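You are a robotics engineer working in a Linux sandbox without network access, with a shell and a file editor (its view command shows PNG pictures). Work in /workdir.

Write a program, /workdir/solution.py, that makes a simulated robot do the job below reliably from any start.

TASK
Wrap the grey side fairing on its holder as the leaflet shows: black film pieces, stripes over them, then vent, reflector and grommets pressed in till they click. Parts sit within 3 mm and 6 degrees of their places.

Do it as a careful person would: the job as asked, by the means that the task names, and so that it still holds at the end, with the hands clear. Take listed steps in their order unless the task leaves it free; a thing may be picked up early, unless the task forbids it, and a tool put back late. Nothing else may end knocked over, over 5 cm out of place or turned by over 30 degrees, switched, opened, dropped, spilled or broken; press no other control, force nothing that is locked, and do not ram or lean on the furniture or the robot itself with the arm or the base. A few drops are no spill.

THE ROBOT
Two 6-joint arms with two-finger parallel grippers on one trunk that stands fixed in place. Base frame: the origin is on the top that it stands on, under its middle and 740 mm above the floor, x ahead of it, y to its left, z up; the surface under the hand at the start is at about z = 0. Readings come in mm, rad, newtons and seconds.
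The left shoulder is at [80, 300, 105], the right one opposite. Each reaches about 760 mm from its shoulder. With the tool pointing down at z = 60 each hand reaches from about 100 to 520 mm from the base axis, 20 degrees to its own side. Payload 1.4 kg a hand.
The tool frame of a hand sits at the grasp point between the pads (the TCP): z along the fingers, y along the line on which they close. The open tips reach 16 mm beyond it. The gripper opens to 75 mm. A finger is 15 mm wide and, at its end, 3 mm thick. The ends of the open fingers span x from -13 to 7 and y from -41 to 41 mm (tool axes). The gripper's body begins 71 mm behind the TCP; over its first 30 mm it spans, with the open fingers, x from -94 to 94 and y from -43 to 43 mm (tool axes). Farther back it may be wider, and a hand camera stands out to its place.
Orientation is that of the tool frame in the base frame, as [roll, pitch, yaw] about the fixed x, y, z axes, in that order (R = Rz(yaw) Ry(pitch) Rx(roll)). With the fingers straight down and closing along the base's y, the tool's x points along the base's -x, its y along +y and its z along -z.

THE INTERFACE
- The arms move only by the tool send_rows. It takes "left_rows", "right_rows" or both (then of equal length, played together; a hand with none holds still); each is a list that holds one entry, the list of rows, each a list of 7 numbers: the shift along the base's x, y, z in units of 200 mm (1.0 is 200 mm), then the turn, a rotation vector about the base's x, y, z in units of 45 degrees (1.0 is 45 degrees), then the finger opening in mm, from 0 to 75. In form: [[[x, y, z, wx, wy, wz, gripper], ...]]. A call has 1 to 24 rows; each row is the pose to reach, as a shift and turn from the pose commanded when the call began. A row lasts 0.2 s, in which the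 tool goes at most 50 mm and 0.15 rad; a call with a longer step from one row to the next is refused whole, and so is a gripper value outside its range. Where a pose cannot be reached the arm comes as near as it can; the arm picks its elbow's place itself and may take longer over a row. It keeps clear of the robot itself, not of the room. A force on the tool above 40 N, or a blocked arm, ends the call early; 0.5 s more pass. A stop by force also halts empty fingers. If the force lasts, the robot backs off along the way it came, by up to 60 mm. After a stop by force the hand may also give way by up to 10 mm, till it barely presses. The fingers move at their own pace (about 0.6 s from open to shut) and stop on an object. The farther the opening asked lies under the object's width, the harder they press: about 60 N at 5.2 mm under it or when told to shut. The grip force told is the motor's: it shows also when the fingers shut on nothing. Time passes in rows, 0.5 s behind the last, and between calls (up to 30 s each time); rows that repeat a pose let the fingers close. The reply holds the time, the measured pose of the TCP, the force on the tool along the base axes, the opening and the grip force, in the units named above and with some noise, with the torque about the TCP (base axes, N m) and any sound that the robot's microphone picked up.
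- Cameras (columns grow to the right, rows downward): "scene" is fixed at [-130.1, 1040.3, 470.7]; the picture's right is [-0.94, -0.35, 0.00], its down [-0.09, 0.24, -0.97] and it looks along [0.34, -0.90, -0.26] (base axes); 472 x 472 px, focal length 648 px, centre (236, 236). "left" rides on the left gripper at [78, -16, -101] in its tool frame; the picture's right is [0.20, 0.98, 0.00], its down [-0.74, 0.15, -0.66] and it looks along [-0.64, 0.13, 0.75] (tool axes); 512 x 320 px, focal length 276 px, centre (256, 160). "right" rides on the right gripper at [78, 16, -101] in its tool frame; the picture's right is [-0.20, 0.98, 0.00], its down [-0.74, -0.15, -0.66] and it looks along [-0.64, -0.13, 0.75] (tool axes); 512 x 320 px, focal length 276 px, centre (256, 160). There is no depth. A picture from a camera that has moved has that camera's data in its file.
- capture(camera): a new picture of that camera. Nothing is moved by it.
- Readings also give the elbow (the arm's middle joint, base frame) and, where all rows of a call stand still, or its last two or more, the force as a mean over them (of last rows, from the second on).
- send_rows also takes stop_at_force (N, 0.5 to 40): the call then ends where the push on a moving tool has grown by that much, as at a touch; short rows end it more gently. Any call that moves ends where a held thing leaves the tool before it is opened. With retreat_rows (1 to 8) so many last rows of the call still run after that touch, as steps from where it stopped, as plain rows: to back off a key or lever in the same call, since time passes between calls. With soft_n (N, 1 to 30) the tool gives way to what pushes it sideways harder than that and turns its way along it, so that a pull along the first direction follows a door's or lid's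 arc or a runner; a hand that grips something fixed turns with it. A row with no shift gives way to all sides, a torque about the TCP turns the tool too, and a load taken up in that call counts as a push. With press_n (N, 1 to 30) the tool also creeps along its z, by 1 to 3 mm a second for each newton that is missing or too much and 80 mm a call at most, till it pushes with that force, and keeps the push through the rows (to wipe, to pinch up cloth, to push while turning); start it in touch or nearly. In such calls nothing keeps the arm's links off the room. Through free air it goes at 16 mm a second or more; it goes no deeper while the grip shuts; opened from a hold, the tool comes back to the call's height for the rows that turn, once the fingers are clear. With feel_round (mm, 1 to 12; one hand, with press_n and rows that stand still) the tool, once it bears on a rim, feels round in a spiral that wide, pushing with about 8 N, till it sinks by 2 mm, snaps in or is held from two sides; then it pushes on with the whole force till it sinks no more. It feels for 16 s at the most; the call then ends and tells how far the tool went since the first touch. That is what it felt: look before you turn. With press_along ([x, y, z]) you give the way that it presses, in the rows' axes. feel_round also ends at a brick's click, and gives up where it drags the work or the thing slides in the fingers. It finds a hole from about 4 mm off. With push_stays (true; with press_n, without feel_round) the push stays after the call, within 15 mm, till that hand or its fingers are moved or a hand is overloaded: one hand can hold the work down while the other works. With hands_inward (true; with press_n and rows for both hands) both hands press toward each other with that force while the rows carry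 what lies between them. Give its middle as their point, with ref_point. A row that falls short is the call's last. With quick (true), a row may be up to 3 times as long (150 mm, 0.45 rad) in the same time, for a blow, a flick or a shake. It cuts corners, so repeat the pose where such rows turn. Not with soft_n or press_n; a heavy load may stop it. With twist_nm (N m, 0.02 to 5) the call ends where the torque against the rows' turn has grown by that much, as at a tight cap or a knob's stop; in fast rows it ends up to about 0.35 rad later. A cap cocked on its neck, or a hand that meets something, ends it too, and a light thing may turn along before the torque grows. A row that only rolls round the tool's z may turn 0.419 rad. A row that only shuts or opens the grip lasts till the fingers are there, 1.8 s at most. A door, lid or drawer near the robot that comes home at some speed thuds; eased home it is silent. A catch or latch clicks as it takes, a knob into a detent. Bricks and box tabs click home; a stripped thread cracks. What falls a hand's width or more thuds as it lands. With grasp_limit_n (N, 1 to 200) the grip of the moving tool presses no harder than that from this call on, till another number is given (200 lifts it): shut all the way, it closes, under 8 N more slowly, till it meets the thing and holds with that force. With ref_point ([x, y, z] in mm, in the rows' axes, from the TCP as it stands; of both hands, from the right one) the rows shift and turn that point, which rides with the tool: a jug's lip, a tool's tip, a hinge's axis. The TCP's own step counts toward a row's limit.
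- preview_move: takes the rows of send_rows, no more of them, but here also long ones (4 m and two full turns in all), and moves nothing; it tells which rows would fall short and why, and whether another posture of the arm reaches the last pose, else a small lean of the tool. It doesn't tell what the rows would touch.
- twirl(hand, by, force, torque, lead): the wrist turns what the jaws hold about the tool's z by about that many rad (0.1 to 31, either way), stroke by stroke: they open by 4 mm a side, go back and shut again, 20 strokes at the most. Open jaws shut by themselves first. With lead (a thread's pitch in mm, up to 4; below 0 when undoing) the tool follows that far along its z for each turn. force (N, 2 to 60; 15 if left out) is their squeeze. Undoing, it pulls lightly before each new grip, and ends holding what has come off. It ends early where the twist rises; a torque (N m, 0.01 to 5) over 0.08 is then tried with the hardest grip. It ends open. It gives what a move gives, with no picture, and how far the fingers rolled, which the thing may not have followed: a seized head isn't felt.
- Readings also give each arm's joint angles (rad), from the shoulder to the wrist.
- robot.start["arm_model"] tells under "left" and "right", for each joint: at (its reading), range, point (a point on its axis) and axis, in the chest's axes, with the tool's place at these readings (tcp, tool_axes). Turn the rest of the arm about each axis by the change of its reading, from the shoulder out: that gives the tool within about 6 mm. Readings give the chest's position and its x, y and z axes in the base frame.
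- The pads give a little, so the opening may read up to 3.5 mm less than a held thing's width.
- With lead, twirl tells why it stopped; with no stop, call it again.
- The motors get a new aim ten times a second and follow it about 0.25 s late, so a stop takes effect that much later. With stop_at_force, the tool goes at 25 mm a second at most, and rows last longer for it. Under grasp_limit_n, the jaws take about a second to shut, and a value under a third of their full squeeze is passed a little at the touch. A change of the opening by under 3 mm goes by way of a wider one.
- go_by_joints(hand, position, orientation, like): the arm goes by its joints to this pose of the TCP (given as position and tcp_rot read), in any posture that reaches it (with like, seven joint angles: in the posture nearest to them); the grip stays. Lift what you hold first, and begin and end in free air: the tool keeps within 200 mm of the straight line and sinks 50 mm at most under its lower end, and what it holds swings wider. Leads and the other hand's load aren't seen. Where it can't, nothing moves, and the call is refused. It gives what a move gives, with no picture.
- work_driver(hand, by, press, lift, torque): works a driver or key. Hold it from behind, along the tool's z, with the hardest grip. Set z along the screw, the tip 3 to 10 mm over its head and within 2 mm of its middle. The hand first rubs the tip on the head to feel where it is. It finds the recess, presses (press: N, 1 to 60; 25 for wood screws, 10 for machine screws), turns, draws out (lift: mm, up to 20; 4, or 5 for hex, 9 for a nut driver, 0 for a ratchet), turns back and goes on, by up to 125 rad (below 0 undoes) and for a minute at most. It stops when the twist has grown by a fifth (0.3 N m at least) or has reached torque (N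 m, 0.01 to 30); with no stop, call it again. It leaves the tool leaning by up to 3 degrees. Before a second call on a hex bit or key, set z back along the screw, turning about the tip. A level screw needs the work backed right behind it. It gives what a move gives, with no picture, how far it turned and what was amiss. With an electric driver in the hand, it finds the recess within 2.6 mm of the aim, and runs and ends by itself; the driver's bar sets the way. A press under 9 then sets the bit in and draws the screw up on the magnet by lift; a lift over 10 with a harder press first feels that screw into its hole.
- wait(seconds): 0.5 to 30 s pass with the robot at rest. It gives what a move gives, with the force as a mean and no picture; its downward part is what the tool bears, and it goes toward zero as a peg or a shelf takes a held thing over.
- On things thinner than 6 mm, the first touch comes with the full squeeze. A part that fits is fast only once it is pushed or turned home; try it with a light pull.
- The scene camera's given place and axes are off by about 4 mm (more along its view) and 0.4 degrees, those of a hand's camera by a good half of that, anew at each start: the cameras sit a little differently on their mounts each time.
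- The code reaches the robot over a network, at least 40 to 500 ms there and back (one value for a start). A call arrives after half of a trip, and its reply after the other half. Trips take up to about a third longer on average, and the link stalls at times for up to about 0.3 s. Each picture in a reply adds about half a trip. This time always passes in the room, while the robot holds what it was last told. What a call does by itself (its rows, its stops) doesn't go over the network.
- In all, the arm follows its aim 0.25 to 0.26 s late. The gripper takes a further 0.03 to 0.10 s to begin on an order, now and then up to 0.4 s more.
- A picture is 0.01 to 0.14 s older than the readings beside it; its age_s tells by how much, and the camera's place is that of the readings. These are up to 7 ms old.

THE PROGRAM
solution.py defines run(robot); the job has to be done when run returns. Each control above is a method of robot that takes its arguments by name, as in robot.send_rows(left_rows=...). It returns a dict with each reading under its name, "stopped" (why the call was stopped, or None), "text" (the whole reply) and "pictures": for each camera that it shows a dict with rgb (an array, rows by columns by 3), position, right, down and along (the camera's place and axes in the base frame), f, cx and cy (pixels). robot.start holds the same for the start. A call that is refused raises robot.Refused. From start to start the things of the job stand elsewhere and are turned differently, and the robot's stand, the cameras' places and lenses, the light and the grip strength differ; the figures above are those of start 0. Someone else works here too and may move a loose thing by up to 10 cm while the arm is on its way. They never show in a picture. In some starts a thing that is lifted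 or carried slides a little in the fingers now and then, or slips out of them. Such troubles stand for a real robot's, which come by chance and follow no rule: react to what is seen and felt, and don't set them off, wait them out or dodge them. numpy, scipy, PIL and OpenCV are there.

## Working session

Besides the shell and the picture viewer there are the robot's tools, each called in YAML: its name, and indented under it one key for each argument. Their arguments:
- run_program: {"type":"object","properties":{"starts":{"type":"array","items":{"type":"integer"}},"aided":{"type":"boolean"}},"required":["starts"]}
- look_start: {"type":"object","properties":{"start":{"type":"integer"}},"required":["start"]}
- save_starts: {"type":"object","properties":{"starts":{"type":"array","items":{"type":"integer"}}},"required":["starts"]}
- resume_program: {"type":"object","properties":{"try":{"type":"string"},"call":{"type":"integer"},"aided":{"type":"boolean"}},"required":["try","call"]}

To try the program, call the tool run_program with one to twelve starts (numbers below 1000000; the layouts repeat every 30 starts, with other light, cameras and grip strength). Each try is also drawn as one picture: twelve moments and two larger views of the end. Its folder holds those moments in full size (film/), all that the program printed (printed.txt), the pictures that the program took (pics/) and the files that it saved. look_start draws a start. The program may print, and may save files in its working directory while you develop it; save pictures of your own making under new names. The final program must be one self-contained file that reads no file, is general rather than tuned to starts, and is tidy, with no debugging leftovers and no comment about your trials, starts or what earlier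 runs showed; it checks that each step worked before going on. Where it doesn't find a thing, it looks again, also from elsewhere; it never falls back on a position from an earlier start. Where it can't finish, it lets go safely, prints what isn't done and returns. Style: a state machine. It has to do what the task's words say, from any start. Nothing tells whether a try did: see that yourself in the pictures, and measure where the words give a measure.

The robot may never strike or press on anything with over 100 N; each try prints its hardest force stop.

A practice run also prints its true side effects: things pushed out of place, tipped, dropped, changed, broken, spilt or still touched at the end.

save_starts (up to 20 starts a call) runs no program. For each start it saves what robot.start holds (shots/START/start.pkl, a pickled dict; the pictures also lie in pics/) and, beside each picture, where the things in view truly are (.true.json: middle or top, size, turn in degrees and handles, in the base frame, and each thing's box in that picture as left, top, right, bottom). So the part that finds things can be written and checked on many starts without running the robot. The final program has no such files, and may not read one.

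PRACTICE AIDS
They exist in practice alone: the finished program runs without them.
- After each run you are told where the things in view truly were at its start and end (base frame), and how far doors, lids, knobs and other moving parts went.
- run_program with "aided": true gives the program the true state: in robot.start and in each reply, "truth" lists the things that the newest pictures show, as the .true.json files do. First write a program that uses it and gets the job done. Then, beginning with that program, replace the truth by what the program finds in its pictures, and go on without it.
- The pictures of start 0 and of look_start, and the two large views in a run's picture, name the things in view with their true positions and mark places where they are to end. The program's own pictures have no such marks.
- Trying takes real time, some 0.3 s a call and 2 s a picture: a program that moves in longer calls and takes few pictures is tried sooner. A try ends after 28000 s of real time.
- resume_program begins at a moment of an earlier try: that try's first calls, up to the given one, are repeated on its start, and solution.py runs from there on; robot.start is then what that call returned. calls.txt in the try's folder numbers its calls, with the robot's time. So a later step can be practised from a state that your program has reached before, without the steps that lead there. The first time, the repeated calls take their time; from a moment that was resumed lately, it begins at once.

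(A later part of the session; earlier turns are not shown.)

run_program:
  starts: [1022,1023,1027,1028,1029,1033,1041,1043,1045,1046,1047,1049]
  aided: true

```text
start 1022: the program ran to its end; ended at 1388 s after 666 calls; force stops 0; side effects: none; picture: runs/063_start1022/film.png
truly, at the start (base frame, mm): long black film piece middle [422.0, -303.0, 70.0], turned -175.0 degrees; teal vinyl stripe middle [404.0, -462.0, 70.0], turned -175.0 degrees; tapered black film piece middle [398.0, 190.0, 70.0], turned -6.0 degrees; red vinyl stripe middle [376.0, 351.0, 70.0], turned -6.0 degrees; pointed black film piece middle [369.0, 273.0, 70.0], turned -6.0 degrees; short black film piece middle [375.0, -387.0, 70.0], turned -175.0 degrees; black vent grille middle [538.0, 74.0, 10.0], turned -102.0 degrees; orange reflector middle [259.0, 201.0, 10.0], turned 34.0 degrees; rubber grommet middle [391.0, -213.0, 9.0], turned 34.0 degrees; rubber grommet middle [300.0, -295.0, 9.0], turned -106.0 degrees; liner block middle [435.0, 260.0, 35.0], turned -96.0 degrees; liner block middle [454.0, -374.0, 35.0], turned -85.0 degrees; orange felt squeegee middle [253.0, -298.0, 5.0], turned -106.0 degrees; stepped side panel middle [394.0, -520.0, 64.0], turned -90.0 degrees; stepped side panel middle [394.0, -565.0, 64.0], turned -90.0 degrees; grey side fairing middle [318.0, -41.0, 27.0], turned -90.0 degrees
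truly, at the end (base frame, mm): long black film piece middle [283.0, -29.0, 35.0], turned -90.0 degrees; teal vinyl stripe middle [290.0, -31.0, 38.0], turned -90.0 degrees; tapered black film piece middle [356.0, -36.0, 36.0], turned -89.0 degrees; red vinyl stripe middle [352.0, -35.0, 38.0], turned -89.0 degrees; pointed black film piece middle [316.0, 54.0, 34.0], turned -89.0 degrees; short black film piece middle [322.0, -116.0, 34.0], turned -89.0 degrees; black vent grille middle [321.0, -19.0, 45.0], turned -91.0 degrees; orange reflector middle [321.0, -68.0, 43.0], turned 35.0 degrees; rubber grommet middle [387.0, -70.0, 25.0], turned -173.0 degrees; rubber grommet middle [329.0, -163.0, 25.0], turned 37.0 degrees; rubber grommet middle [250.0, 12.0, 25.0], turned -51.0 degrees; liner block middle [453.0, -373.0, 35.0], turned -86.0 degrees; stepped side panel middle [394.0, -520.0, 64.0], turned -90.0 degrees; orange felt squeegee middle [253.0, -298.0, 5.0], turned -106.0 degrees; liner block middle [435.0, 260.0, 35.0], turned -96.0 degrees; stepped side panel middle [394.0, -565.0, 64.0], turned -90.0 degrees
The fairing is wrapped and fitted.

start 1023: the program ran to its end; ended at 1517 s after 740 calls; force stops 0; side effects: none; picture: runs/063_start1023/film.png
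truly, at the start (base frame, mm): long black film piece middle [434.0, -257.0, 70.0], turned 180.0 degrees; teal vinyl stripe middle [402.0, -413.0, 70.0], turned 180.0 degrees; tapered black film piece middle [429.0, 196.0, 70.0], turned 0.0 degrees; red vinyl stripe middle [391.0, 354.0, 70.0], turned 0.0 degrees; pointed black film piece middle [390.0, 277.0, 70.0], turned 0.0 degrees; short black film piece middle [380.0, -337.0, 70.0], turned 180.0 degrees; black vent grille middle [193.0, 224.0, 10.0], turned 10.0 degrees; orange reflector middle [343.0, 241.0, 10.0], turned 175.0 degrees; rubber grommet middle [345.0, 146.0, 9.0], turned 39.0 degrees; rubber grommet middle [547.0, 66.0, 9.0], turned -1.0 degrees; rubber grommet middle [481.0, -183.0, 16.0], turned -51.0 degrees; liner block middle [459.0, 270.0, 35.0], turned -90.0 degrees; liner block middle [459.0, -330.0, 35.0], turned -90.0 degrees; orange felt squeegee middle [237.0, -358.0, 5.0], turned -59.0 degrees; stepped side panel middle [394.0, -520.0, 64.0], turned -90.0 degrees; stepped side panel middle [394.0, -565.0, 64.0], turned -90.0 degrees
truly, at the end (base frame, mm): long black film piece middle [283.0, -29.0, 35.0], turned -90.0 degrees; teal vinyl stripe middle [289.0, -31.0, 38.0], turned -90.0 degrees; tapered black film piece middle [357.0, -36.0, 35.0], turned -89.0 degrees; red vinyl stripe middle [351.0, -36.0, 38.0], turned -90.0 degrees; pointed black film piece middle [315.0, 53.0, 35.0], turned -90.0 degrees; short black film piece middle [322.0, -117.0, 34.0], turned -89.0 degrees; black vent grille middle [320.0, -20.0, 45.0], turned -90.0 degrees; orange reflector middle [320.0, -69.0, 43.0], turned 69.0 degrees; rubber grommet middle [386.0, -71.0, 25.0], turned 82.0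 degrees; rubber grommet middle [249.0, 11.0, 25.0], turned -15.0 degrees; rubber grommet middle [328.0, -164.0, 25.0], turned -23.0 degrees; liner block middle [457.0, -329.0, 35.0], turned -90.0 degrees; orange felt squeegee middle [237.0, -358.0, 5.0], turned -59.0 degrees; stepped side panel middle [394.0, -520.0, 64.0], turned -90.0 degrees; liner block middle [460.0, 270.0, 35.0], turned -90.0 degrees; stepped side panel middle [394.0, -565.0, 64.0], turned -90.0 degrees
Trouble: the grommet is no longer where it was
Trouble: the grommet sits askew in the fingers
The fairing is wrapped and fitted.

start 1027: the program ran to its end; ended at 1732 s after 812 calls; force stops 0; side effects: none; picture: runs/063_start1027/film.png
truly, at the start (base frame, mm): long black film piece middle [424.0, -469.0, 70.0], turned -178.0 degrees; teal vinyl stripe middle [399.0, -628.0, 70.0], turned -178.0 degrees; tapered black film piece middle [409.0, 34.0, 70.0], turned -8.0 degrees; red vinyl stripe middle [395.0, 196.0, 70.0], turned -8.0 degrees; pointed black film piece middle [385.0, 118.0, 70.0], turned -8.0 degrees; short black film piece middle [374.0, -552.0, 70.0], turned -178.0 degrees; black vent grille middle [204.0, -28.0, 10.0], turned -113.0 degrees; orange reflector middle [541.0, -348.0, 10.0], turned 128.0 degrees; rubber grommet middle [236.0, -619.0, 9.0], turned -32.0 degrees; rubber grommet middle [535.0, -220.0, 9.0], turned 40.0 degrees; orange felt squeegee middle [146.0, -462.0, 5.0], turned -124.0 degrees; liner block middle [450.0, 102.0, 35.0], turned -98.0 degrees; cross screwdriver middle [300.0, 478.0, 15.0], turned 0.0 degrees; liner block middle [452.0, -542.0, 35.0], turned -88.0 degrees; stepped side panel middle [394.0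, -720.0, 64.0], turned -90.0 degrees; slotted rack middle [385.0, -765.0, 9.0], turned -90.0 degrees
truly, at the end (base frame, mm): long black film piece middle [280.0, -227.0, 35.0], turned -90.0 degrees; teal vinyl stripe middle [289.0, -229.0, 38.0], turned -90.0 degrees; tapered black film piece middle [356.0, -236.0, 35.0], turned -89.0 degrees; red vinyl stripe middle [351.0, -234.0, 38.0], turned -90.0 degrees; pointed black film piece middle [314.0, -145.0, 34.0], turned -90.0 degrees; short black film piece middle [321.0, -316.0, 33.0], turned -90.0 degrees; black vent grille middle [319.0, -218.0, 45.0], turned -91.0 degrees; orange reflector middle [319.0, -267.0, 43.0], turned -80.0 degrees; rubber grommet middle [248.0, -187.0, 25.0], turned -40.0 degrees; rubber grommet middle [385.0, -269.0, 25.0], turned -58.0 degrees; rubber grommet middle [327.0, -362.0, 25.0], turned -118.0 degrees; cross screwdriver middle [300.0, 478.0, 15.0], turned 0.0 degrees; grey side fairing middle [317.0, -240.0, 27.0], turned -90.0 degrees; liner block middle [452.0, -541.0, 35.0], turned -88.0 degrees; orange felt squeegee middle [146.0, -462.0, 5.0], turned -124.0 degrees; fittings board middle [475.0, -230.0, 8.0], turned -90.0 degrees
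The fairing is wrapped and fitted.

start 1028: the program ran to its end; ended at 1419 s after 710 calls; force stops 0; side effects: none; picture: runs/063_start1028/film.png
truly, at the start (base frame, mm): long black film piece middle [435.0, -303.0, 70.0], turned 174.0 degrees; teal vinyl stripe middle [386.0, -456.0, 70.0], turned 174.0 degrees; tapered black film piece middle [458.0, 176.0, 70.0], turned 3.0 degrees; red vinyl stripe middle [412.0, 335.0, 70.0], turned 3.0 degrees; pointed black film piece middle [414.0, 258.0, 70.0], turned 3.0 degrees; short black film piece middle [375.0, -378.0, 70.0], turned 174.0 degrees; black vent grille middle [227.0, 146.0, 10.0], turned 43.0 degrees; orange reflector middle [538.0, 67.0, 10.0], turned 32.0 degrees; rubber grommet middle [263.0, -359.0, 18.0], turned 33.0 degrees; rubber grommet middle [273.0, -411.0, 13.0], turned -47.0 degrees; rubber grommet middle [556.0, -523.0, 9.0], turned 159.0 degrees; liner block middle [484.0, 255.0, 35.0], turned -87.0 degrees; orange felt squeegee middle [241.0, -377.0, 5.0], turned -98.0 degrees; stepped side panel middle [394.0, -570.0, 64.0], turned -90.0 degrees; slotted rack middle [385.0, -615.0, 9.0], turned -90.0 degrees; stepped side panel middle [394.0, -615.0, 64.0], turned -90.0 degrees
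truly, at the end (base frame, mm): long black film piece middle [280.0, -78.0, 35.0], turned -90.0 degrees; tapered black film piece middle [355.0, -86.0, 36.0], turned -89.0 degrees; pointed black film piece middle [314.0, 4.0, 35.0], turned -90.0 degrees; short black film piece middle [322.0, -165.0, 34.0], turned -89.0 degrees; black vent grille middle [319.0, -68.0, 45.0], turned -89.0 degrees; orange reflector middle [320.0, -117.0, 43.0], turned -87.0 degrees; rubber grommet middle [328.0, -212.0, 25.0], turned -100.0 degrees; rubber grommet middle [386.0, -119.0, 25.0], turned -92.0 degrees; liner block middle [449.0, -378.0, 35.0], turned -96.0 degrees; orange felt squeegee middle [239.0, -376.0, 5.0], turned -97.0 degrees; liner block middle [485.0, 255.0, 35.0], turned -87.0 degrees; stepped side panel middle [394.0, -570.0, 64.0], turned -90.0 degrees; stepped side panel middle [394.0, -615.0, 64.0], turned -90.0 degrees; slotted rack middle [385.0, -615.0, 9.0], turned -90.0 degrees; cross screwdriver middle [300.0, 628.0, 15.0], turned 0.0 degrees; teal header sign middle [385.0, -660.0, 40.0], turned 0.0 degrees
The fairing is wrapped and fitted.

start 1029: the program ran to its end; ended at 1528 s after 748 calls; force stops 0; side effects: none; picture: runs/063_start1029/film.png
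truly, at the start (base frame, mm): long black film piece middle [429.0, -144.0, 70.0], turned 176.0 degrees; teal vinyl stripe middle [386.0, -298.0, 70.0], turned 176.0 degrees; tapered black film piece middle [403.0, 302.0, 70.0], turned 32.0 degrees; pointed black film piece middle [331.0, 358.0, 70.0], turned 32.0 degrees; short black film piece middle [371.0, -221.0, 70.0], turned 176.0 degrees; black vent grille middle [540.0, 67.0, 10.0], turned 95.0 degrees; orange reflector middle [427.0, 137.0, 10.0], turned 176.0 degrees; rubber grommet middle [534.0, -70.0, 9.0], turned 76.0 degrees; rubber grommet middle [425.0, 20.0, 9.0], turned -143.0 degrees; rubber grommet middle [315.0, -187.0, 9.0], turned -143.0 degrees; liner block middle [392.0, 385.0, 35.0], turned -58.0 degrees; liner block middle [448.0, -218.0, 35.0], turned -94.0 degrees; stepped side panel middle [394.0, -420.0, 64.0], turned -90.0 degrees; stepped side panel middle [394.0, -465.0, 64.0], turned -90.0 degrees; slotted rack middle [385.0, -465.0, 9.0], turned -90.0 degrees; teal header sign middle [385.0, -510.0, 40.0], turned 0.0 degrees
truly, at the end (base frame, mm): long black film piece middle [282.0, 71.0, 35.0], turned -90.0 degrees; teal vinyl stripe middle [290.0, 69.0, 39.0], turned -91.0 degrees; tapered black film piece middle [356.0, 63.0, 35.0], turned -88.0 degrees; red vinyl stripe middle [349.0, 63.0, 38.0], turned -90.0 degrees; pointed black film piece middle [314.0, 153.0, 34.0], turned -90.0 degrees; short black film piece middle [351.0, -104.0, 14.0], turned -24.0 degrees; black vent grille middle [320.0, 80.0, 45.0], turned -90.0 degrees; orange reflector middle [319.0, 31.0, 43.0], turned 72.0 degrees; rubber grommet middle [327.0, -64.0, 25.0], turned -55.0 degrees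; rubber grommet middle [249.0, 112.0, 25.0], turned -158.0 degrees; rubber grommet middle [385.0, 29.0, 25.0], turned -138.0 degrees; stepped side panel middle [394.0, -420.0, 64.0], turned -90.0 degrees; liner block middle [394.0, 385.0, 35.0], turned -59.0 degrees; stepped side panel middle [394.0, -465.0, 64.0], turned -90.0 degrees; teal header sign middle [385.0, -510.0, 40.0], turned 0.0 degrees; slotted rack middle [385.0, -465.0, 9.0], turned -90.0 degrees
Trouble: the short film is not to be seen on the fairing
Trouble: the grommet does not find its hole
Amiss: the short film was laid, but could not be checked

start 1033: the program ran to its end; ended at 1582 s after 658 calls; force stops 0; side effects: wp grommet0 is still touched; picture: runs/063_start1033/film.png
truly, at the start (base frame, mm): long black film piece middle [407.0, -217.0, 70.0], turned 177.0 degrees; teal vinyl stripe middle [366.0, -372.0, 70.0], turned 177.0 degrees; tapered black film piece middle [400.0, 248.0, 70.0], turned 4.0 degrees; red vinyl stripe middle [352.0, 406.0, 70.0], turned 4.0 degrees; pointed black film piece middle [356.0, 330.0, 70.0], turned 4.0 degrees; short black film piece middle [350.0, -295.0, 70.0], turned 177.0 degrees; black vent grille middle [149.0, 255.0, 10.0], turned 45.0 degrees; orange reflector middle [535.0, 70.0, 10.0], turned -136.0 degrees; rubber grommet middle [248.0, 195.0, 9.0], turned 51.0 degrees; rubber grommet middle [430.0, 86.0, 9.0], turned 29.0 degrees; rubber grommet middle [522.0, -113.0, 9.0], turned 31.0 degrees; liner block middle [426.0, 327.0, 35.0], turned -86.0 degrees; liner block middle [427.0, -291.0, 35.0], turned -93.0 degrees; orange felt squeegee middle [262.0, -289.0, 5.0], turned -61.0 degrees; stepped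 side panel middle [394.0, -470.0, 64.0], turned -90.0 degrees; stepped side panel middle [394.0, -515.0, 64.0], turned -90.0 degrees
truly, at the end (base frame, mm): long black film piece middle [282.0, 20.0, 35.0], turned -91.0 degrees; teal vinyl stripe middle [290.0, 20.0, 39.0], turned -90.0 degrees; tapered black film piece middle [356.0, 13.0, 35.0], turned -90.0 degrees; red vinyl stripe middle [351.0, 15.0, 38.0], turned -90.0 degrees; pointed black film piece middle [314.0, 105.0, 34.0], turned -90.0 degrees; short black film piece middle [321.0, -65.0, 34.0], turned -90.0 degrees; black vent grille middle [320.0, 32.0, 45.0], turned -89.0 degrees; orange reflector middle [320.0, -17.0, 43.0], turned 126.0 degrees; rubber grommet middle [249.0, 209.0, 9.0], turned -28.0 degrees; rubber grommet middle [249.0, 63.0, 25.0], turned 8.0 degrees; rubber grommet middle [522.0, -113.0, 9.0], turned 31.0 degrees; grey side fairing middle [317.0, 10.0, 27.0], turned -90.0 degrees; liner block middle [427.0, 327.0, 35.0], turned -86.0 degrees; fittings board middle [475.0, 20.0, 8.0], turned -90.0 degrees; cross screwdriver middle [300.0, 728.0, 15.0], turned 0.0 degrees
solution.py:2624: RuntimeWarning: invalid value encountered in arccos
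  watch(FilmWork,'dab',lambda r,s,a,tools: log('dab',a.hand,len(tools),'off',(place(a.tool)-place(tools[-1]))@(s.cell.fairing@s.lying)[:3,:3],'lean %.0f'%np.degrees(np.arccos(-tools[0][:3,2]@(s.cell.fairing@s.lying)[:3,2])),'force',a.force))
Trouble: the vent does not find its hole
Trouble: the reflector sits askew in the fingers
DEV CRASH

start 1041: the program ran to its end; ended at 1511 s after 716 calls; force stops 0; side effects: none; picture: runs/063_start1041/film.png
truly, at the start (base frame, mm): long black film piece middle [426.0, -327.0, 70.0], turned -177.0 degrees; teal vinyl stripe middle [401.0, -485.0, 70.0], turned -177.0 degrees; tapered black film piece middle [406.0, 197.0, 70.0], turned 32.0 degrees; red vinyl stripe middle [292.0, 314.0, 70.0], turned 32.0 degrees; pointed black film piece middle [333.0, 252.0, 70.0], turned 32.0 degrees; short black film piece middle [376.0, -410.0, 70.0], turned -177.0 degrees; black vent grille middle [475.0, 15.0, 19.0], turned -90.0 degrees; orange reflector middle [435.0, -135.0, 10.0], turned 35.0 degrees; rubber grommet middle [540.0, -255.0, 9.0], turned 16.0 degrees; rubber grommet middle [218.0, -362.0, 18.0], turned -104.0 degrees; rubber grommet middle [536.0, -126.0, 9.0], turned -61.0 degrees; liner block middle [394.0, 279.0, 35.0], turned -58.0 degrees; orange felt squeegee middle [183.0, -357.0, 5.0], turned -52.0 degrees; stepped side panel middle [394.0, -570.0, 64.0], turned -90.0 degrees; slotted rack middle [385.0, -615.0, 9.0], turned -90.0 degrees; stepped side panel middle [394.0, -615.0, 64.0], turned -90.0 degrees
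truly, at the end (base frame, mm): long black film piece middle [282.0, -80.0, 35.0], turned -90.0 degrees; teal vinyl stripe middle [289.0, -80.0, 38.0], turned -90.0 degrees; tapered black film piece middle [357.0, -88.0, 35.0], turned -90.0 degrees; red vinyl stripe middle [351.0, -85.0, 38.0], turned -90.0 degrees; pointed black film piece middle [316.0, 3.0, 35.0], turned -89.0 degrees; short black film piece middle [321.0, -168.0, 33.0], turned -88.0 degrees; black vent grille middle [320.0, -69.0, 45.0], turned -90.0 degrees; orange reflector middle [320.0, -118.0, 43.0], turned 48.0 degrees; rubber grommet middle [386.0, -120.0, 25.0], turned -88.0 degrees; rubber grommet middle [249.0, -39.0, 25.0], turned -178.0 degrees; rubber grommet middle [329.0, -213.0, 25.0], turned 110.0 degrees; liner block middle [394.0, 279.0, 35.0], turned -58.0 degrees; liner block middle [453.0, -398.0, 35.0], turned -88.0 degrees; stepped side panel middle [394.0, -570.0, 64.0], turned -90.0 degrees; orange felt squeegee middle [182.0, -357.0, 5.0], turned -52.0 degrees; stepped side panel middle [394.0, -615.0, 64.0], turned -90.0 degrees
Trouble: the vent is not in the fingers
Trouble: the vent is not in the fingers
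Trouble: the reflector sits askew in the fingers
The fairing is wrapped and fitted.

start 1043: the program ran to its end; ended at 2090 s after 807 calls; force stops 0; side effects: sd side1 tipped; sd side1 was pushed out of place; picture: runs/063_start1043/film.png
truly, at the start (base frame, mm): long black film piece middle [434.0, -357.0, 70.0], turned 180.0 degrees; teal vinyl stripe middle [402.0, -514.0, 70.0], turned -180.0 degrees; tapered black film piece middle [329.0, 133.0, 70.0], turned -14.0 degrees; red vinyl stripe middle [332.0, 295.0, 70.0], turned -14.0 degrees; pointed black film piece middle [316.0, 218.0, 70.0], turned -14.0 degrees; short black film piece middle [380.0, -438.0, 70.0], turned -180.0 degrees; black vent grille middle [175.0, 14.0, 10.0], turned 165.0 degrees; rubber grommet middle [429.0, -563.0, 9.0], turned -79.0 degrees; liner block middle [377.0, 197.0, 35.0], turned -104.0 degrees; orange felt squeegee middle [152.0, -404.0, 5.0], turned -109.0 degrees; stepped side panel middle [394.0, -620.0, 64.0], turned -90.0 degrees; slotted rack middle [385.0, -665.0, 9.0], turned -90.0 degrees; stepped side panel middle [394.0, -665.0, 64.0], turned -90.0 degrees; teal header sign middle [385.0, -710.0, 40.0], turned 0.0 degrees; liner block middle [459.0, -430.0, 35.0], turned -90.0 degrees; cross screwdriver middle [300.0, 578.0, 15.0], turned 0.0 degrees
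truly, at the end (base frame, mm): long black film piece middle [283.0, -129.0, 35.0], turned -91.0 degrees; teal vinyl stripe middle [289.0, -130.0, 38.0], turned -90.0 degrees; liner block middle [458.0, -427.0, 35.0], turned -92.0 degrees; liner block middle [376.0, 197.0, 35.0], turned -104.0 degrees; orange felt squeegee middle [152.0, -404.0, 5.0], turned -109.0 degrees; cross screwdriver middle [300.0, 578.0, 15.0], turned 0.0 degrees; grey side fairing middle [318.0, -141.0, 27.0], turned -90.0 degrees; stepped side panel middle [376.0, -657.0, 64.0], turned -88.0 degrees; stepped side panel middle [162.0, -553.0, 3.0], turned 15.0 degrees; gold cup washer middle [289.0, 655.0, 34.0], turned -90.0 degrees; rubber screen mount middle [245.0, 655.0, 33.0], turned -90.0 degrees; slotted rack middle [367.0, -658.0, 9.0], turned -88.0 degrees; fittings board middle [475.0, -130.0, 8.0], turned -90.0 degrees; teal header sign middle [369.0, -701.0, 40.0], turned 2.0 degrees; gold cup washer middle [289.0, 705.0, 34.0], turned -90.0 degrees; rubber screen mount middle [245.0, 705.0, 33.0], turned -90.0 degrees
Trouble: the grommet is no longer where it was
Trouble: the grommet is not in the fingers
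Trouble: neither arm can take the grommet where it lies
Trouble: neither arm can take the grommet where it lies
Trouble: neither arm can take the grommet where it lies
Trouble: neither arm can take the grommet where it lies
Amiss: the grommet is not done

start 1045: the program ran to its end; ended at 1403 s after 676 calls; force stops 0; side effects: none; picture: runs/063_start1045/film.png
truly, at the start (base frame, mm): long black film piece middle [433.0, -267.0, 70.0], turned 176.0 degrees; teal vinyl stripe middle [391.0, -421.0, 70.0], turned 176.0 degrees; tapered black film piece middle [376.0, 271.0, 70.0], turned 36.0 degrees; red vinyl stripe middle [255.0, 380.0, 70.0], turned 36.0 degrees; pointed black film piece middle [300.0, 321.0, 70.0], turned 36.0 degrees; short black film piece middle [375.0, -344.0, 70.0], turned 176.0 degrees; black vent grille middle [475.0, 65.0, 19.0], turned -90.0 degrees; orange reflector middle [286.0, 145.0, 10.0], turned -24.0 degrees; rubber grommet middle [528.0, -203.0, 9.0], turned -18.0 degrees; rubber grommet middle [435.0, -56.0, 9.0], turned 91.0 degrees; rubber grommet middle [248.0, -240.0, 9.0], turned -100.0 degrees; liner block middle [359.0, 352.0, 35.0], turned -54.0 degrees; liner block middle [453.0, -341.0, 35.0], turned -94.0 degrees; orange felt squeegee middle [221.0, -327.0, 5.0], turned -112.0 degrees; stepped side panel middle [394.0, -520.0, 64.0], turned -90.0 degrees; stepped side panel middle [394.0, -565.0, 64.0], turned -90.0 degrees
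truly, at the end (base frame, mm): long black film piece middle [281.0, -29.0, 35.0], turned -91.0 degrees; teal vinyl stripe middle [289.0, -30.0, 38.0], turned -90.0 degrees; tapered black film piece middle [355.0, -37.0, 36.0], turned -89.0 degrees; red vinyl stripe middle [351.0, -34.0, 38.0], turned -91.0 degrees; pointed black film piece middle [314.0, 54.0, 34.0], turned -89.0 degrees; short black film piece middle [322.0, -117.0, 33.0], turned -89.0 degrees; black vent grille middle [319.0, -20.0, 45.0], turned -90.0 degrees; orange reflector middle [319.0, -69.0, 43.0], turned 51.0 degrees; rubber grommet middle [385.0, -71.0, 25.0], turned -173.0 degrees; rubber grommet middle [327.0, -164.0, 25.0], turned -176.0 degrees; rubber grommet middle [249.0, 12.0, 25.0], turned -5.0 degrees; liner block middle [360.0, 352.0, 35.0], turned -54.0 degrees; liner block middle [453.0, -341.0, 35.0], turned -94.0 degrees; stepped side panel middle [394.0, -520.0, 64.0], turned -90.0 degrees; stepped side panel middle [394.0, -565.0, 64.0], turned -90.0 degrees; slotted rack middle [385.0, -565.0, 9.0], turned -90.0 degrees
Trouble: the vent sits askew in the fingers
The fairing is wrapped and fitted.

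start 1046: the program ran to its end; ended at 2246 s after 976 calls; force stops 0; side effects: none; picture: runs/063_start1046/film.png
truly, at the start (base frame, mm): long black film piece middle [413.0, -241.0, 70.0], turned 177.0 degrees; teal vinyl stripe middle [372.0, -396.0, 70.0], turned 177.0 degrees; tapered black film piece middle [357.0, 302.0, 70.0], turned 21.0 degrees; red vinyl stripe middle [265.0, 439.0, 70.0], turned 21.0 degrees; pointed black film piece middle [293.0, 370.0, 70.0], turned 21.0 degrees; short black film piece middle [356.0, -319.0, 70.0], turned 177.0 degrees; black vent grille middle [427.0, -18.0, 11.0], turned -90.0 degrees; orange reflector middle [451.0, 227.0, 10.0], turned 77.0 degrees; rubber grommet middle [539.0, -127.0, 9.0], turned -23.0 degrees; rubber grommet middle [311.0, -189.0, 9.0], turned 166.0 degrees; rubber grommet middle [229.0, -302.0, 18.0], turned -47.0 degrees; liner block middle [434.0, -315.0, 35.0], turned -93.0 degrees; liner block middle [359.0, 386.0, 35.0], turned -69.0 degrees; stepped side panel middle [394.0, -470.0, 64.0], turned -90.0 degrees; stepped side panel middle [394.0, -515.0, 64.0], turned -90.0 degrees; orange felt squeegee middle [198.0, -274.0, 5.0], turned -73.0 degrees
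truly, at the end (base frame, mm): long black film piece middle [283.0, 22.0, 35.0], turned -90.0 degrees; teal vinyl stripe middle [290.0, 20.0, 38.0], turned -90.0 degrees; tapered black film piece middle [357.0, 13.0, 35.0], turned -90.0 degrees; red vinyl stripe middle [351.0, 14.0, 38.0], turned -90.0 degrees; pointed black film piece middle [316.0, 104.0, 34.0], turned -89.0 degrees; short black film piece middle [323.0, -66.0, 34.0], turned -89.0 degrees; black vent grille middle [330.0, 358.0, 80.0], turned -13.0 degrees; orange reflector middle [451.0, 227.0, 10.0], turned 77.0 degrees; rubber grommet middle [539.0, -127.0, 9.0], turned -23.0 degrees; rubber grommet middle [311.0, -189.0, 9.0], turned 166.0 degrees; liner block middle [360.0, 386.0, 35.0], turned -69.0 degrees; stepped side panel middle [394.0, -470.0, 64.0], turned -90.0 degrees; liner block middle [433.0, -315.0, 35.0], turned -93.0 degrees; stepped side panel middle [394.0, -515.0, 64.0], turned -90.0 degrees; slotted rack middle [385.0, -515.0, 9.0], turned -90.0 degrees; teal header sign middle [385.0, -560.0, 40.0], turned 0.0 degrees
Trouble: the vent is not in the fingers
Trouble: the vent is not in the fingers
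Trouble: no loose vent is to be seen
Amiss: the vent is not done; the reflector is not done; the grommet is not done; the grommet is not done; the grommet is not done

start 1047: the program ran to its end; ended at 1737 s after 781 calls; force stops 0; side effects: none; picture: runs/063_start1047/film.png
truly, at the start (base frame, mm): long black film piece middle [445.0, -277.0, 70.0], turned 173.0 degrees; teal vinyl stripe middle [394.0, -429.0, 70.0], turned 173.0 degrees; tapered black film piece middle [383.0, 245.0, 70.0], turned 4.0 degrees; red vinyl stripe middle [334.0, 404.0, 70.0], turned 4.0 degrees; pointed black film piece middle [338.0, 327.0, 70.0], turned 4.0 degrees; short black film piece middle [384.0, -352.0, 70.0], turned 173.0 degrees; black vent grille middle [282.0, 165.0, 10.0], turned -47.0 degrees; orange reflector middle [434.0, -30.0, 10.0], turned 138.0 degrees; rubber grommet middle [251.0, -234.0, 9.0], turned -86.0 degrees; rubber grommet middle [306.0, -434.0, 9.0], turned -167.0 degrees; rubber grommet middle [236.0, -359.0, 13.0], turned 56.0 degrees; liner block middle [408.0, 325.0, 35.0], turned -86.0 degrees; stepped side panel middle [394.0, -520.0, 64.0], turned -90.0 degrees; slotted rack middle [385.0, -565.0, 9.0], turned -90.0 degrees; stepped side panel middle [394.0, -565.0, 64.0], turned -90.0 degrees; orange felt squeegee middle [259.0, -330.0, 5.0], turned -124.0 degrees
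truly, at the end (base frame, mm): long black film piece middle [283.0, -29.0, 35.0], turned -91.0 degrees; teal vinyl stripe middle [290.0, -31.0, 38.0], turned -90.0 degrees; tapered black film piece middle [357.0, -37.0, 35.0], turned -89.0 degrees; red vinyl stripe middle [350.0, -36.0, 38.0], turned -90.0 degrees; pointed black film piece middle [315.0, 53.0, 34.0], turned -89.0 degrees; short black film piece middle [322.0, -120.0, 33.0], turned -87.0 degrees; black vent grille middle [320.0, -20.0, 45.0], turned -89.0 degrees; orange reflector middle [321.0, -69.0, 43.0], turned -134.0 degrees; rubber grommet middle [329.0, -164.0, 25.0], turned 117.0 degrees; rubber grommet middle [249.0, 11.0, 25.0], turned -28.0 degrees; rubber grommet middle [387.0, -70.0, 25.0], turned -12.0 degrees; liner block middle [408.0, 324.0, 35.0], turned -86.0 degrees; orange felt squeegee middle [260.0, -329.0, 5.0], turned -125.0 degrees; liner block middle [459.0, -352.0, 35.0], turned -97.0 degrees; stepped side panel middle [394.0, -520.0, 64.0], turned -90.0 degrees; stepped side panel middle [394.0, -565.0, 64.0], turned -90.0 degrees
Amiss: the short film lies 3.2 mm and 2 degrees off its place

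start 1049: the program ran to its end; ended at 1614 s after 791 calls; force stops 0; side effects: none; picture: runs/063_start1049/film.png
truly, at the start (base frame, mm): long black film piece middle [411.0, -358.0, 70.0], turned -169.0 degrees; teal vinyl stripe middle [410.0, -518.0, 70.0], turned -169.0 degrees; tapered black film piece middle [438.0, 98.0, 70.0], turned 6.0 degrees; red vinyl stripe middle [384.0, 255.0, 70.0], turned 6.0 degrees; pointed black film piece middle [391.0, 179.0, 70.0], turned 6.0 degrees; short black film piece middle [374.0, -446.0, 70.0], turned -169.0 degrees; black vent grille middle [212.0, 135.0, 10.0], turned 22.0 degrees; orange reflector middle [315.0, -386.0, 10.0], turned 59.0 degrees; rubber grommet middle [200.0, -385.0, 9.0], turned 105.0 degrees; rubber grommet middle [531.0, -86.0, 9.0], turned 64.0 degrees; liner block middle [461.0, 178.0, 35.0], turned -84.0 degrees; orange felt squeegee middle [156.0, -390.0, 5.0], turned -82.0 degrees; stepped side panel middle [394.0, -620.0, 64.0], turned -90.0 degrees; liner block middle [450.0, -425.0, 35.0], turned -79.0 degrees; slotted rack middle [385.0, -665.0, 9.0], turned -90.0 degrees; stepped side panel middle [394.0, -665.0, 64.0], turned -90.0 degrees
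truly, at the end (base frame, mm): long black film piece middle [282.0, -129.0, 35.0], turned -91.0 degrees; teal vinyl stripe middle [290.0, -131.0, 38.0], turned -91.0 degrees; tapered black film piece middle [357.0, -138.0, 35.0], turned -89.0 degrees; red vinyl stripe middle [352.0, -135.0, 38.0], turned -90.0 degrees; pointed black film piece middle [316.0, -47.0, 34.0], turned -89.0 degrees; short black film piece middle [322.0, -216.0, 34.0], turned -89.0 degrees; black vent grille middle [320.0, -119.0, 45.0], turned -89.0 degrees; orange reflector middle [320.0, -168.0, 43.0], turned 121.0 degrees; rubber grommet middle [249.0, -88.0, 25.0], turned -26.0 degrees; rubber grommet middle [386.0, -170.0, 25.0], turned -1.0 degrees; rubber grommet middle [328.0, -263.0, 25.0], turned 83.0 degrees; liner block middle [449.0, -424.0, 35.0], turned -80.0 degrees; orange felt squeegee middle [156.0, -390.0, 5.0], turned -82.0 degrees; cross screwdriver middle [300.0, 578.0, 15.0], turned 0.0 degrees; liner block middle [461.0, 178.0, 35.0], turned -84.0 degrees; stepped side panel middle [394.0, -620.0, 64.0], turned -90.0 degrees
Trouble: the short film is not to be seen on the fairing
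Trouble: the grommet does not find its hole
The fairing is wrapped and fitted.
```

```bash
cd /workdir && ls && wc -l src/*.py && tail -40 runs/063_start1033/log.txt | cut -c1-250
```

```text
NOTES.bak
__pycache__
ba0.py
ba1.pkl
ba1.py
blk.py
build.py
cal3.py
ck.py
cnt
core.py
ed.py
fake.py
fg.py
fing.py
fing2.py
fs.sh
gm.py
hook.py
k0.py
kin1.py
lg.sh
lib.py
mont.py
mx.py
pics
plan.npy
plan.py
pm.py
prevql.pkl
pv.py
rd.py
replay.py
runs
scene.py
sh.py
shots
shots.py
smoke.py
solution.py
src
src_032
src_033
src_034
src_035
src_046
src_054
src_058
src_061
src_063
start0
t1.py
t_al.py
t_body.py
t_chain.py
t_chain2.py
t_col.py
t_droop.py
t_ex.py
t_f.py
t_fakepart.py
t_g.py
t_gone.py
t_h.py
t_held.py
t_hinge.py
t_ih.py
t_ih2.py
t_jump.py
t_low.py
t_lv.py
t_ov.py
t_parts.py
t_path.py
t_pb.py
t_pg.py
t_pin.py
t_pin2.py
t_pin3.py
t_pin4.py
t_plan.py
t_plie.py
t_pplan.py
t_prev.py
t_prev2.py
t_prev3.py
t_prev4.py
t_probe.py
t_rec.py
t_rec2.py
t_tr.py
t_way.py
t_why.py
t_why2.py
tl.py
v
vis.py
x_all.py
x_chk.py
x_ease.py
x_film.py
x_land.py
x_look.py
x_mix.py
x_part.py
x_peel.py
x_prev.py
x_short.py
x_stick.py
x_survey.py
x_tilt.py
zs.py
   147 src/a_head.py
    98 src/b_arm.py
   244 src/c_see.py
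   209 src/d_things.py
   455 src/e_robot.py
   232 src/f_find.py
   132 src/g_cell.py
   448 src/h_film.py
   524 src/i_part.py
    56 src/j_job.py
  2545 total
[644] examine grommet [250. 187.  11.] ('grommet', array([250. , 187.6,   8.7]), 'tilt 1')
[644] STATE approach grommet t 1550.4
[644] plan grommet right grommet 2 cost 0.3 lean 10 roll 0 op 34 pick z [-0.14  0.12 -0.98] x [-0.75  0.63  0.18] place z [ 0.01 -0.17 -0.98] x [ 0.05 -0.98  0.17] [ 317. -124.   24.]
[648]    fit locate_part 57/57 [ 0.11  0.27  0.84 -0.   -0.01  0.  ]
[648] locate [0.7 1.6 0.2] True 
[650]    fit locate_part 53/53 [-0.45  0.78  0.65  0.    0.    0.  ]
[650] locate [ 0.8 -0.9  0.2] True 
[650] STATE take grommet t 1568.1
[653]    fit locate_part 44/44 [-0.02  0.08 -0.12 -0.02 -0.01 -0.  ]
[653] locate [1.1 1.4 0.2] True 
[655]    fit locate_part 42/42 [-0.62 -0.28 -1.08 -0.01 -0.   -0.  ]
[655] locate [0.3 1.8 0. ] True 
[657]    fit locate_part 22/62 [ 3.19  1.41 -1.69 -0.    0.   -0.  ]
[657] locate [ 6.1 11.   2.8] False 
[658] Traceback (most recent call last):
  File "solution.py", line 2582, in run
    try: main(_Robot(robot))
         ~~~~^^^^^^^^^^^^^^^
  File "solution.py", line 2664, in run
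    def run(robot): drive(make_job(robot))
                    ~~~~~^^^^^^^^^^^^^^^^^
  File "solution.py", line 2612, in drive
    job.step()
    ~~~~~~~~^^
  File "solution.py", line 2532, in step
    self.state = self.state() or self.next_work
                 ~~~~~~~~~~^^
  File "solution.py", line 2331, in take
    arm.glide(*ups[joint_room(arm.solve(ups)) > 0][:2], pace=8, rest=3)
    ~~~~~~~~~^^^^^^^^^^^^^^^^^^^^^^^^^^^^^^^^^^^^^^^^^^^^^^^^^^^^^^^^^^
  File "solution.py", line 942, in glide
    return self.follow(self.solve(line_through([self.tool, *tools])), **options)
                                  ~~~~~~~~~~~~^^^^^^^^^^^^^^^^^^^^^
  File "solution.py", line 105, in line_through
    return np.concatenate([between(a, b, spaced(place(a), place(b), 6, 3)) for a, b in zip(poses, poses[1:])])
           ~~~~~~~~~~~~~~^^^^^^^^^^^^^^^^^^^^^^^^^^^^^^^^^^^^^^^^^^^^^^^^^^^^^^^^^^^^^^^^^^^^^^^^^^^^^^^^^^^^^
ValueError: need at least one array to concatenate

[658] PRINT DEV CRASH
[658] cpu 124.126050646
```

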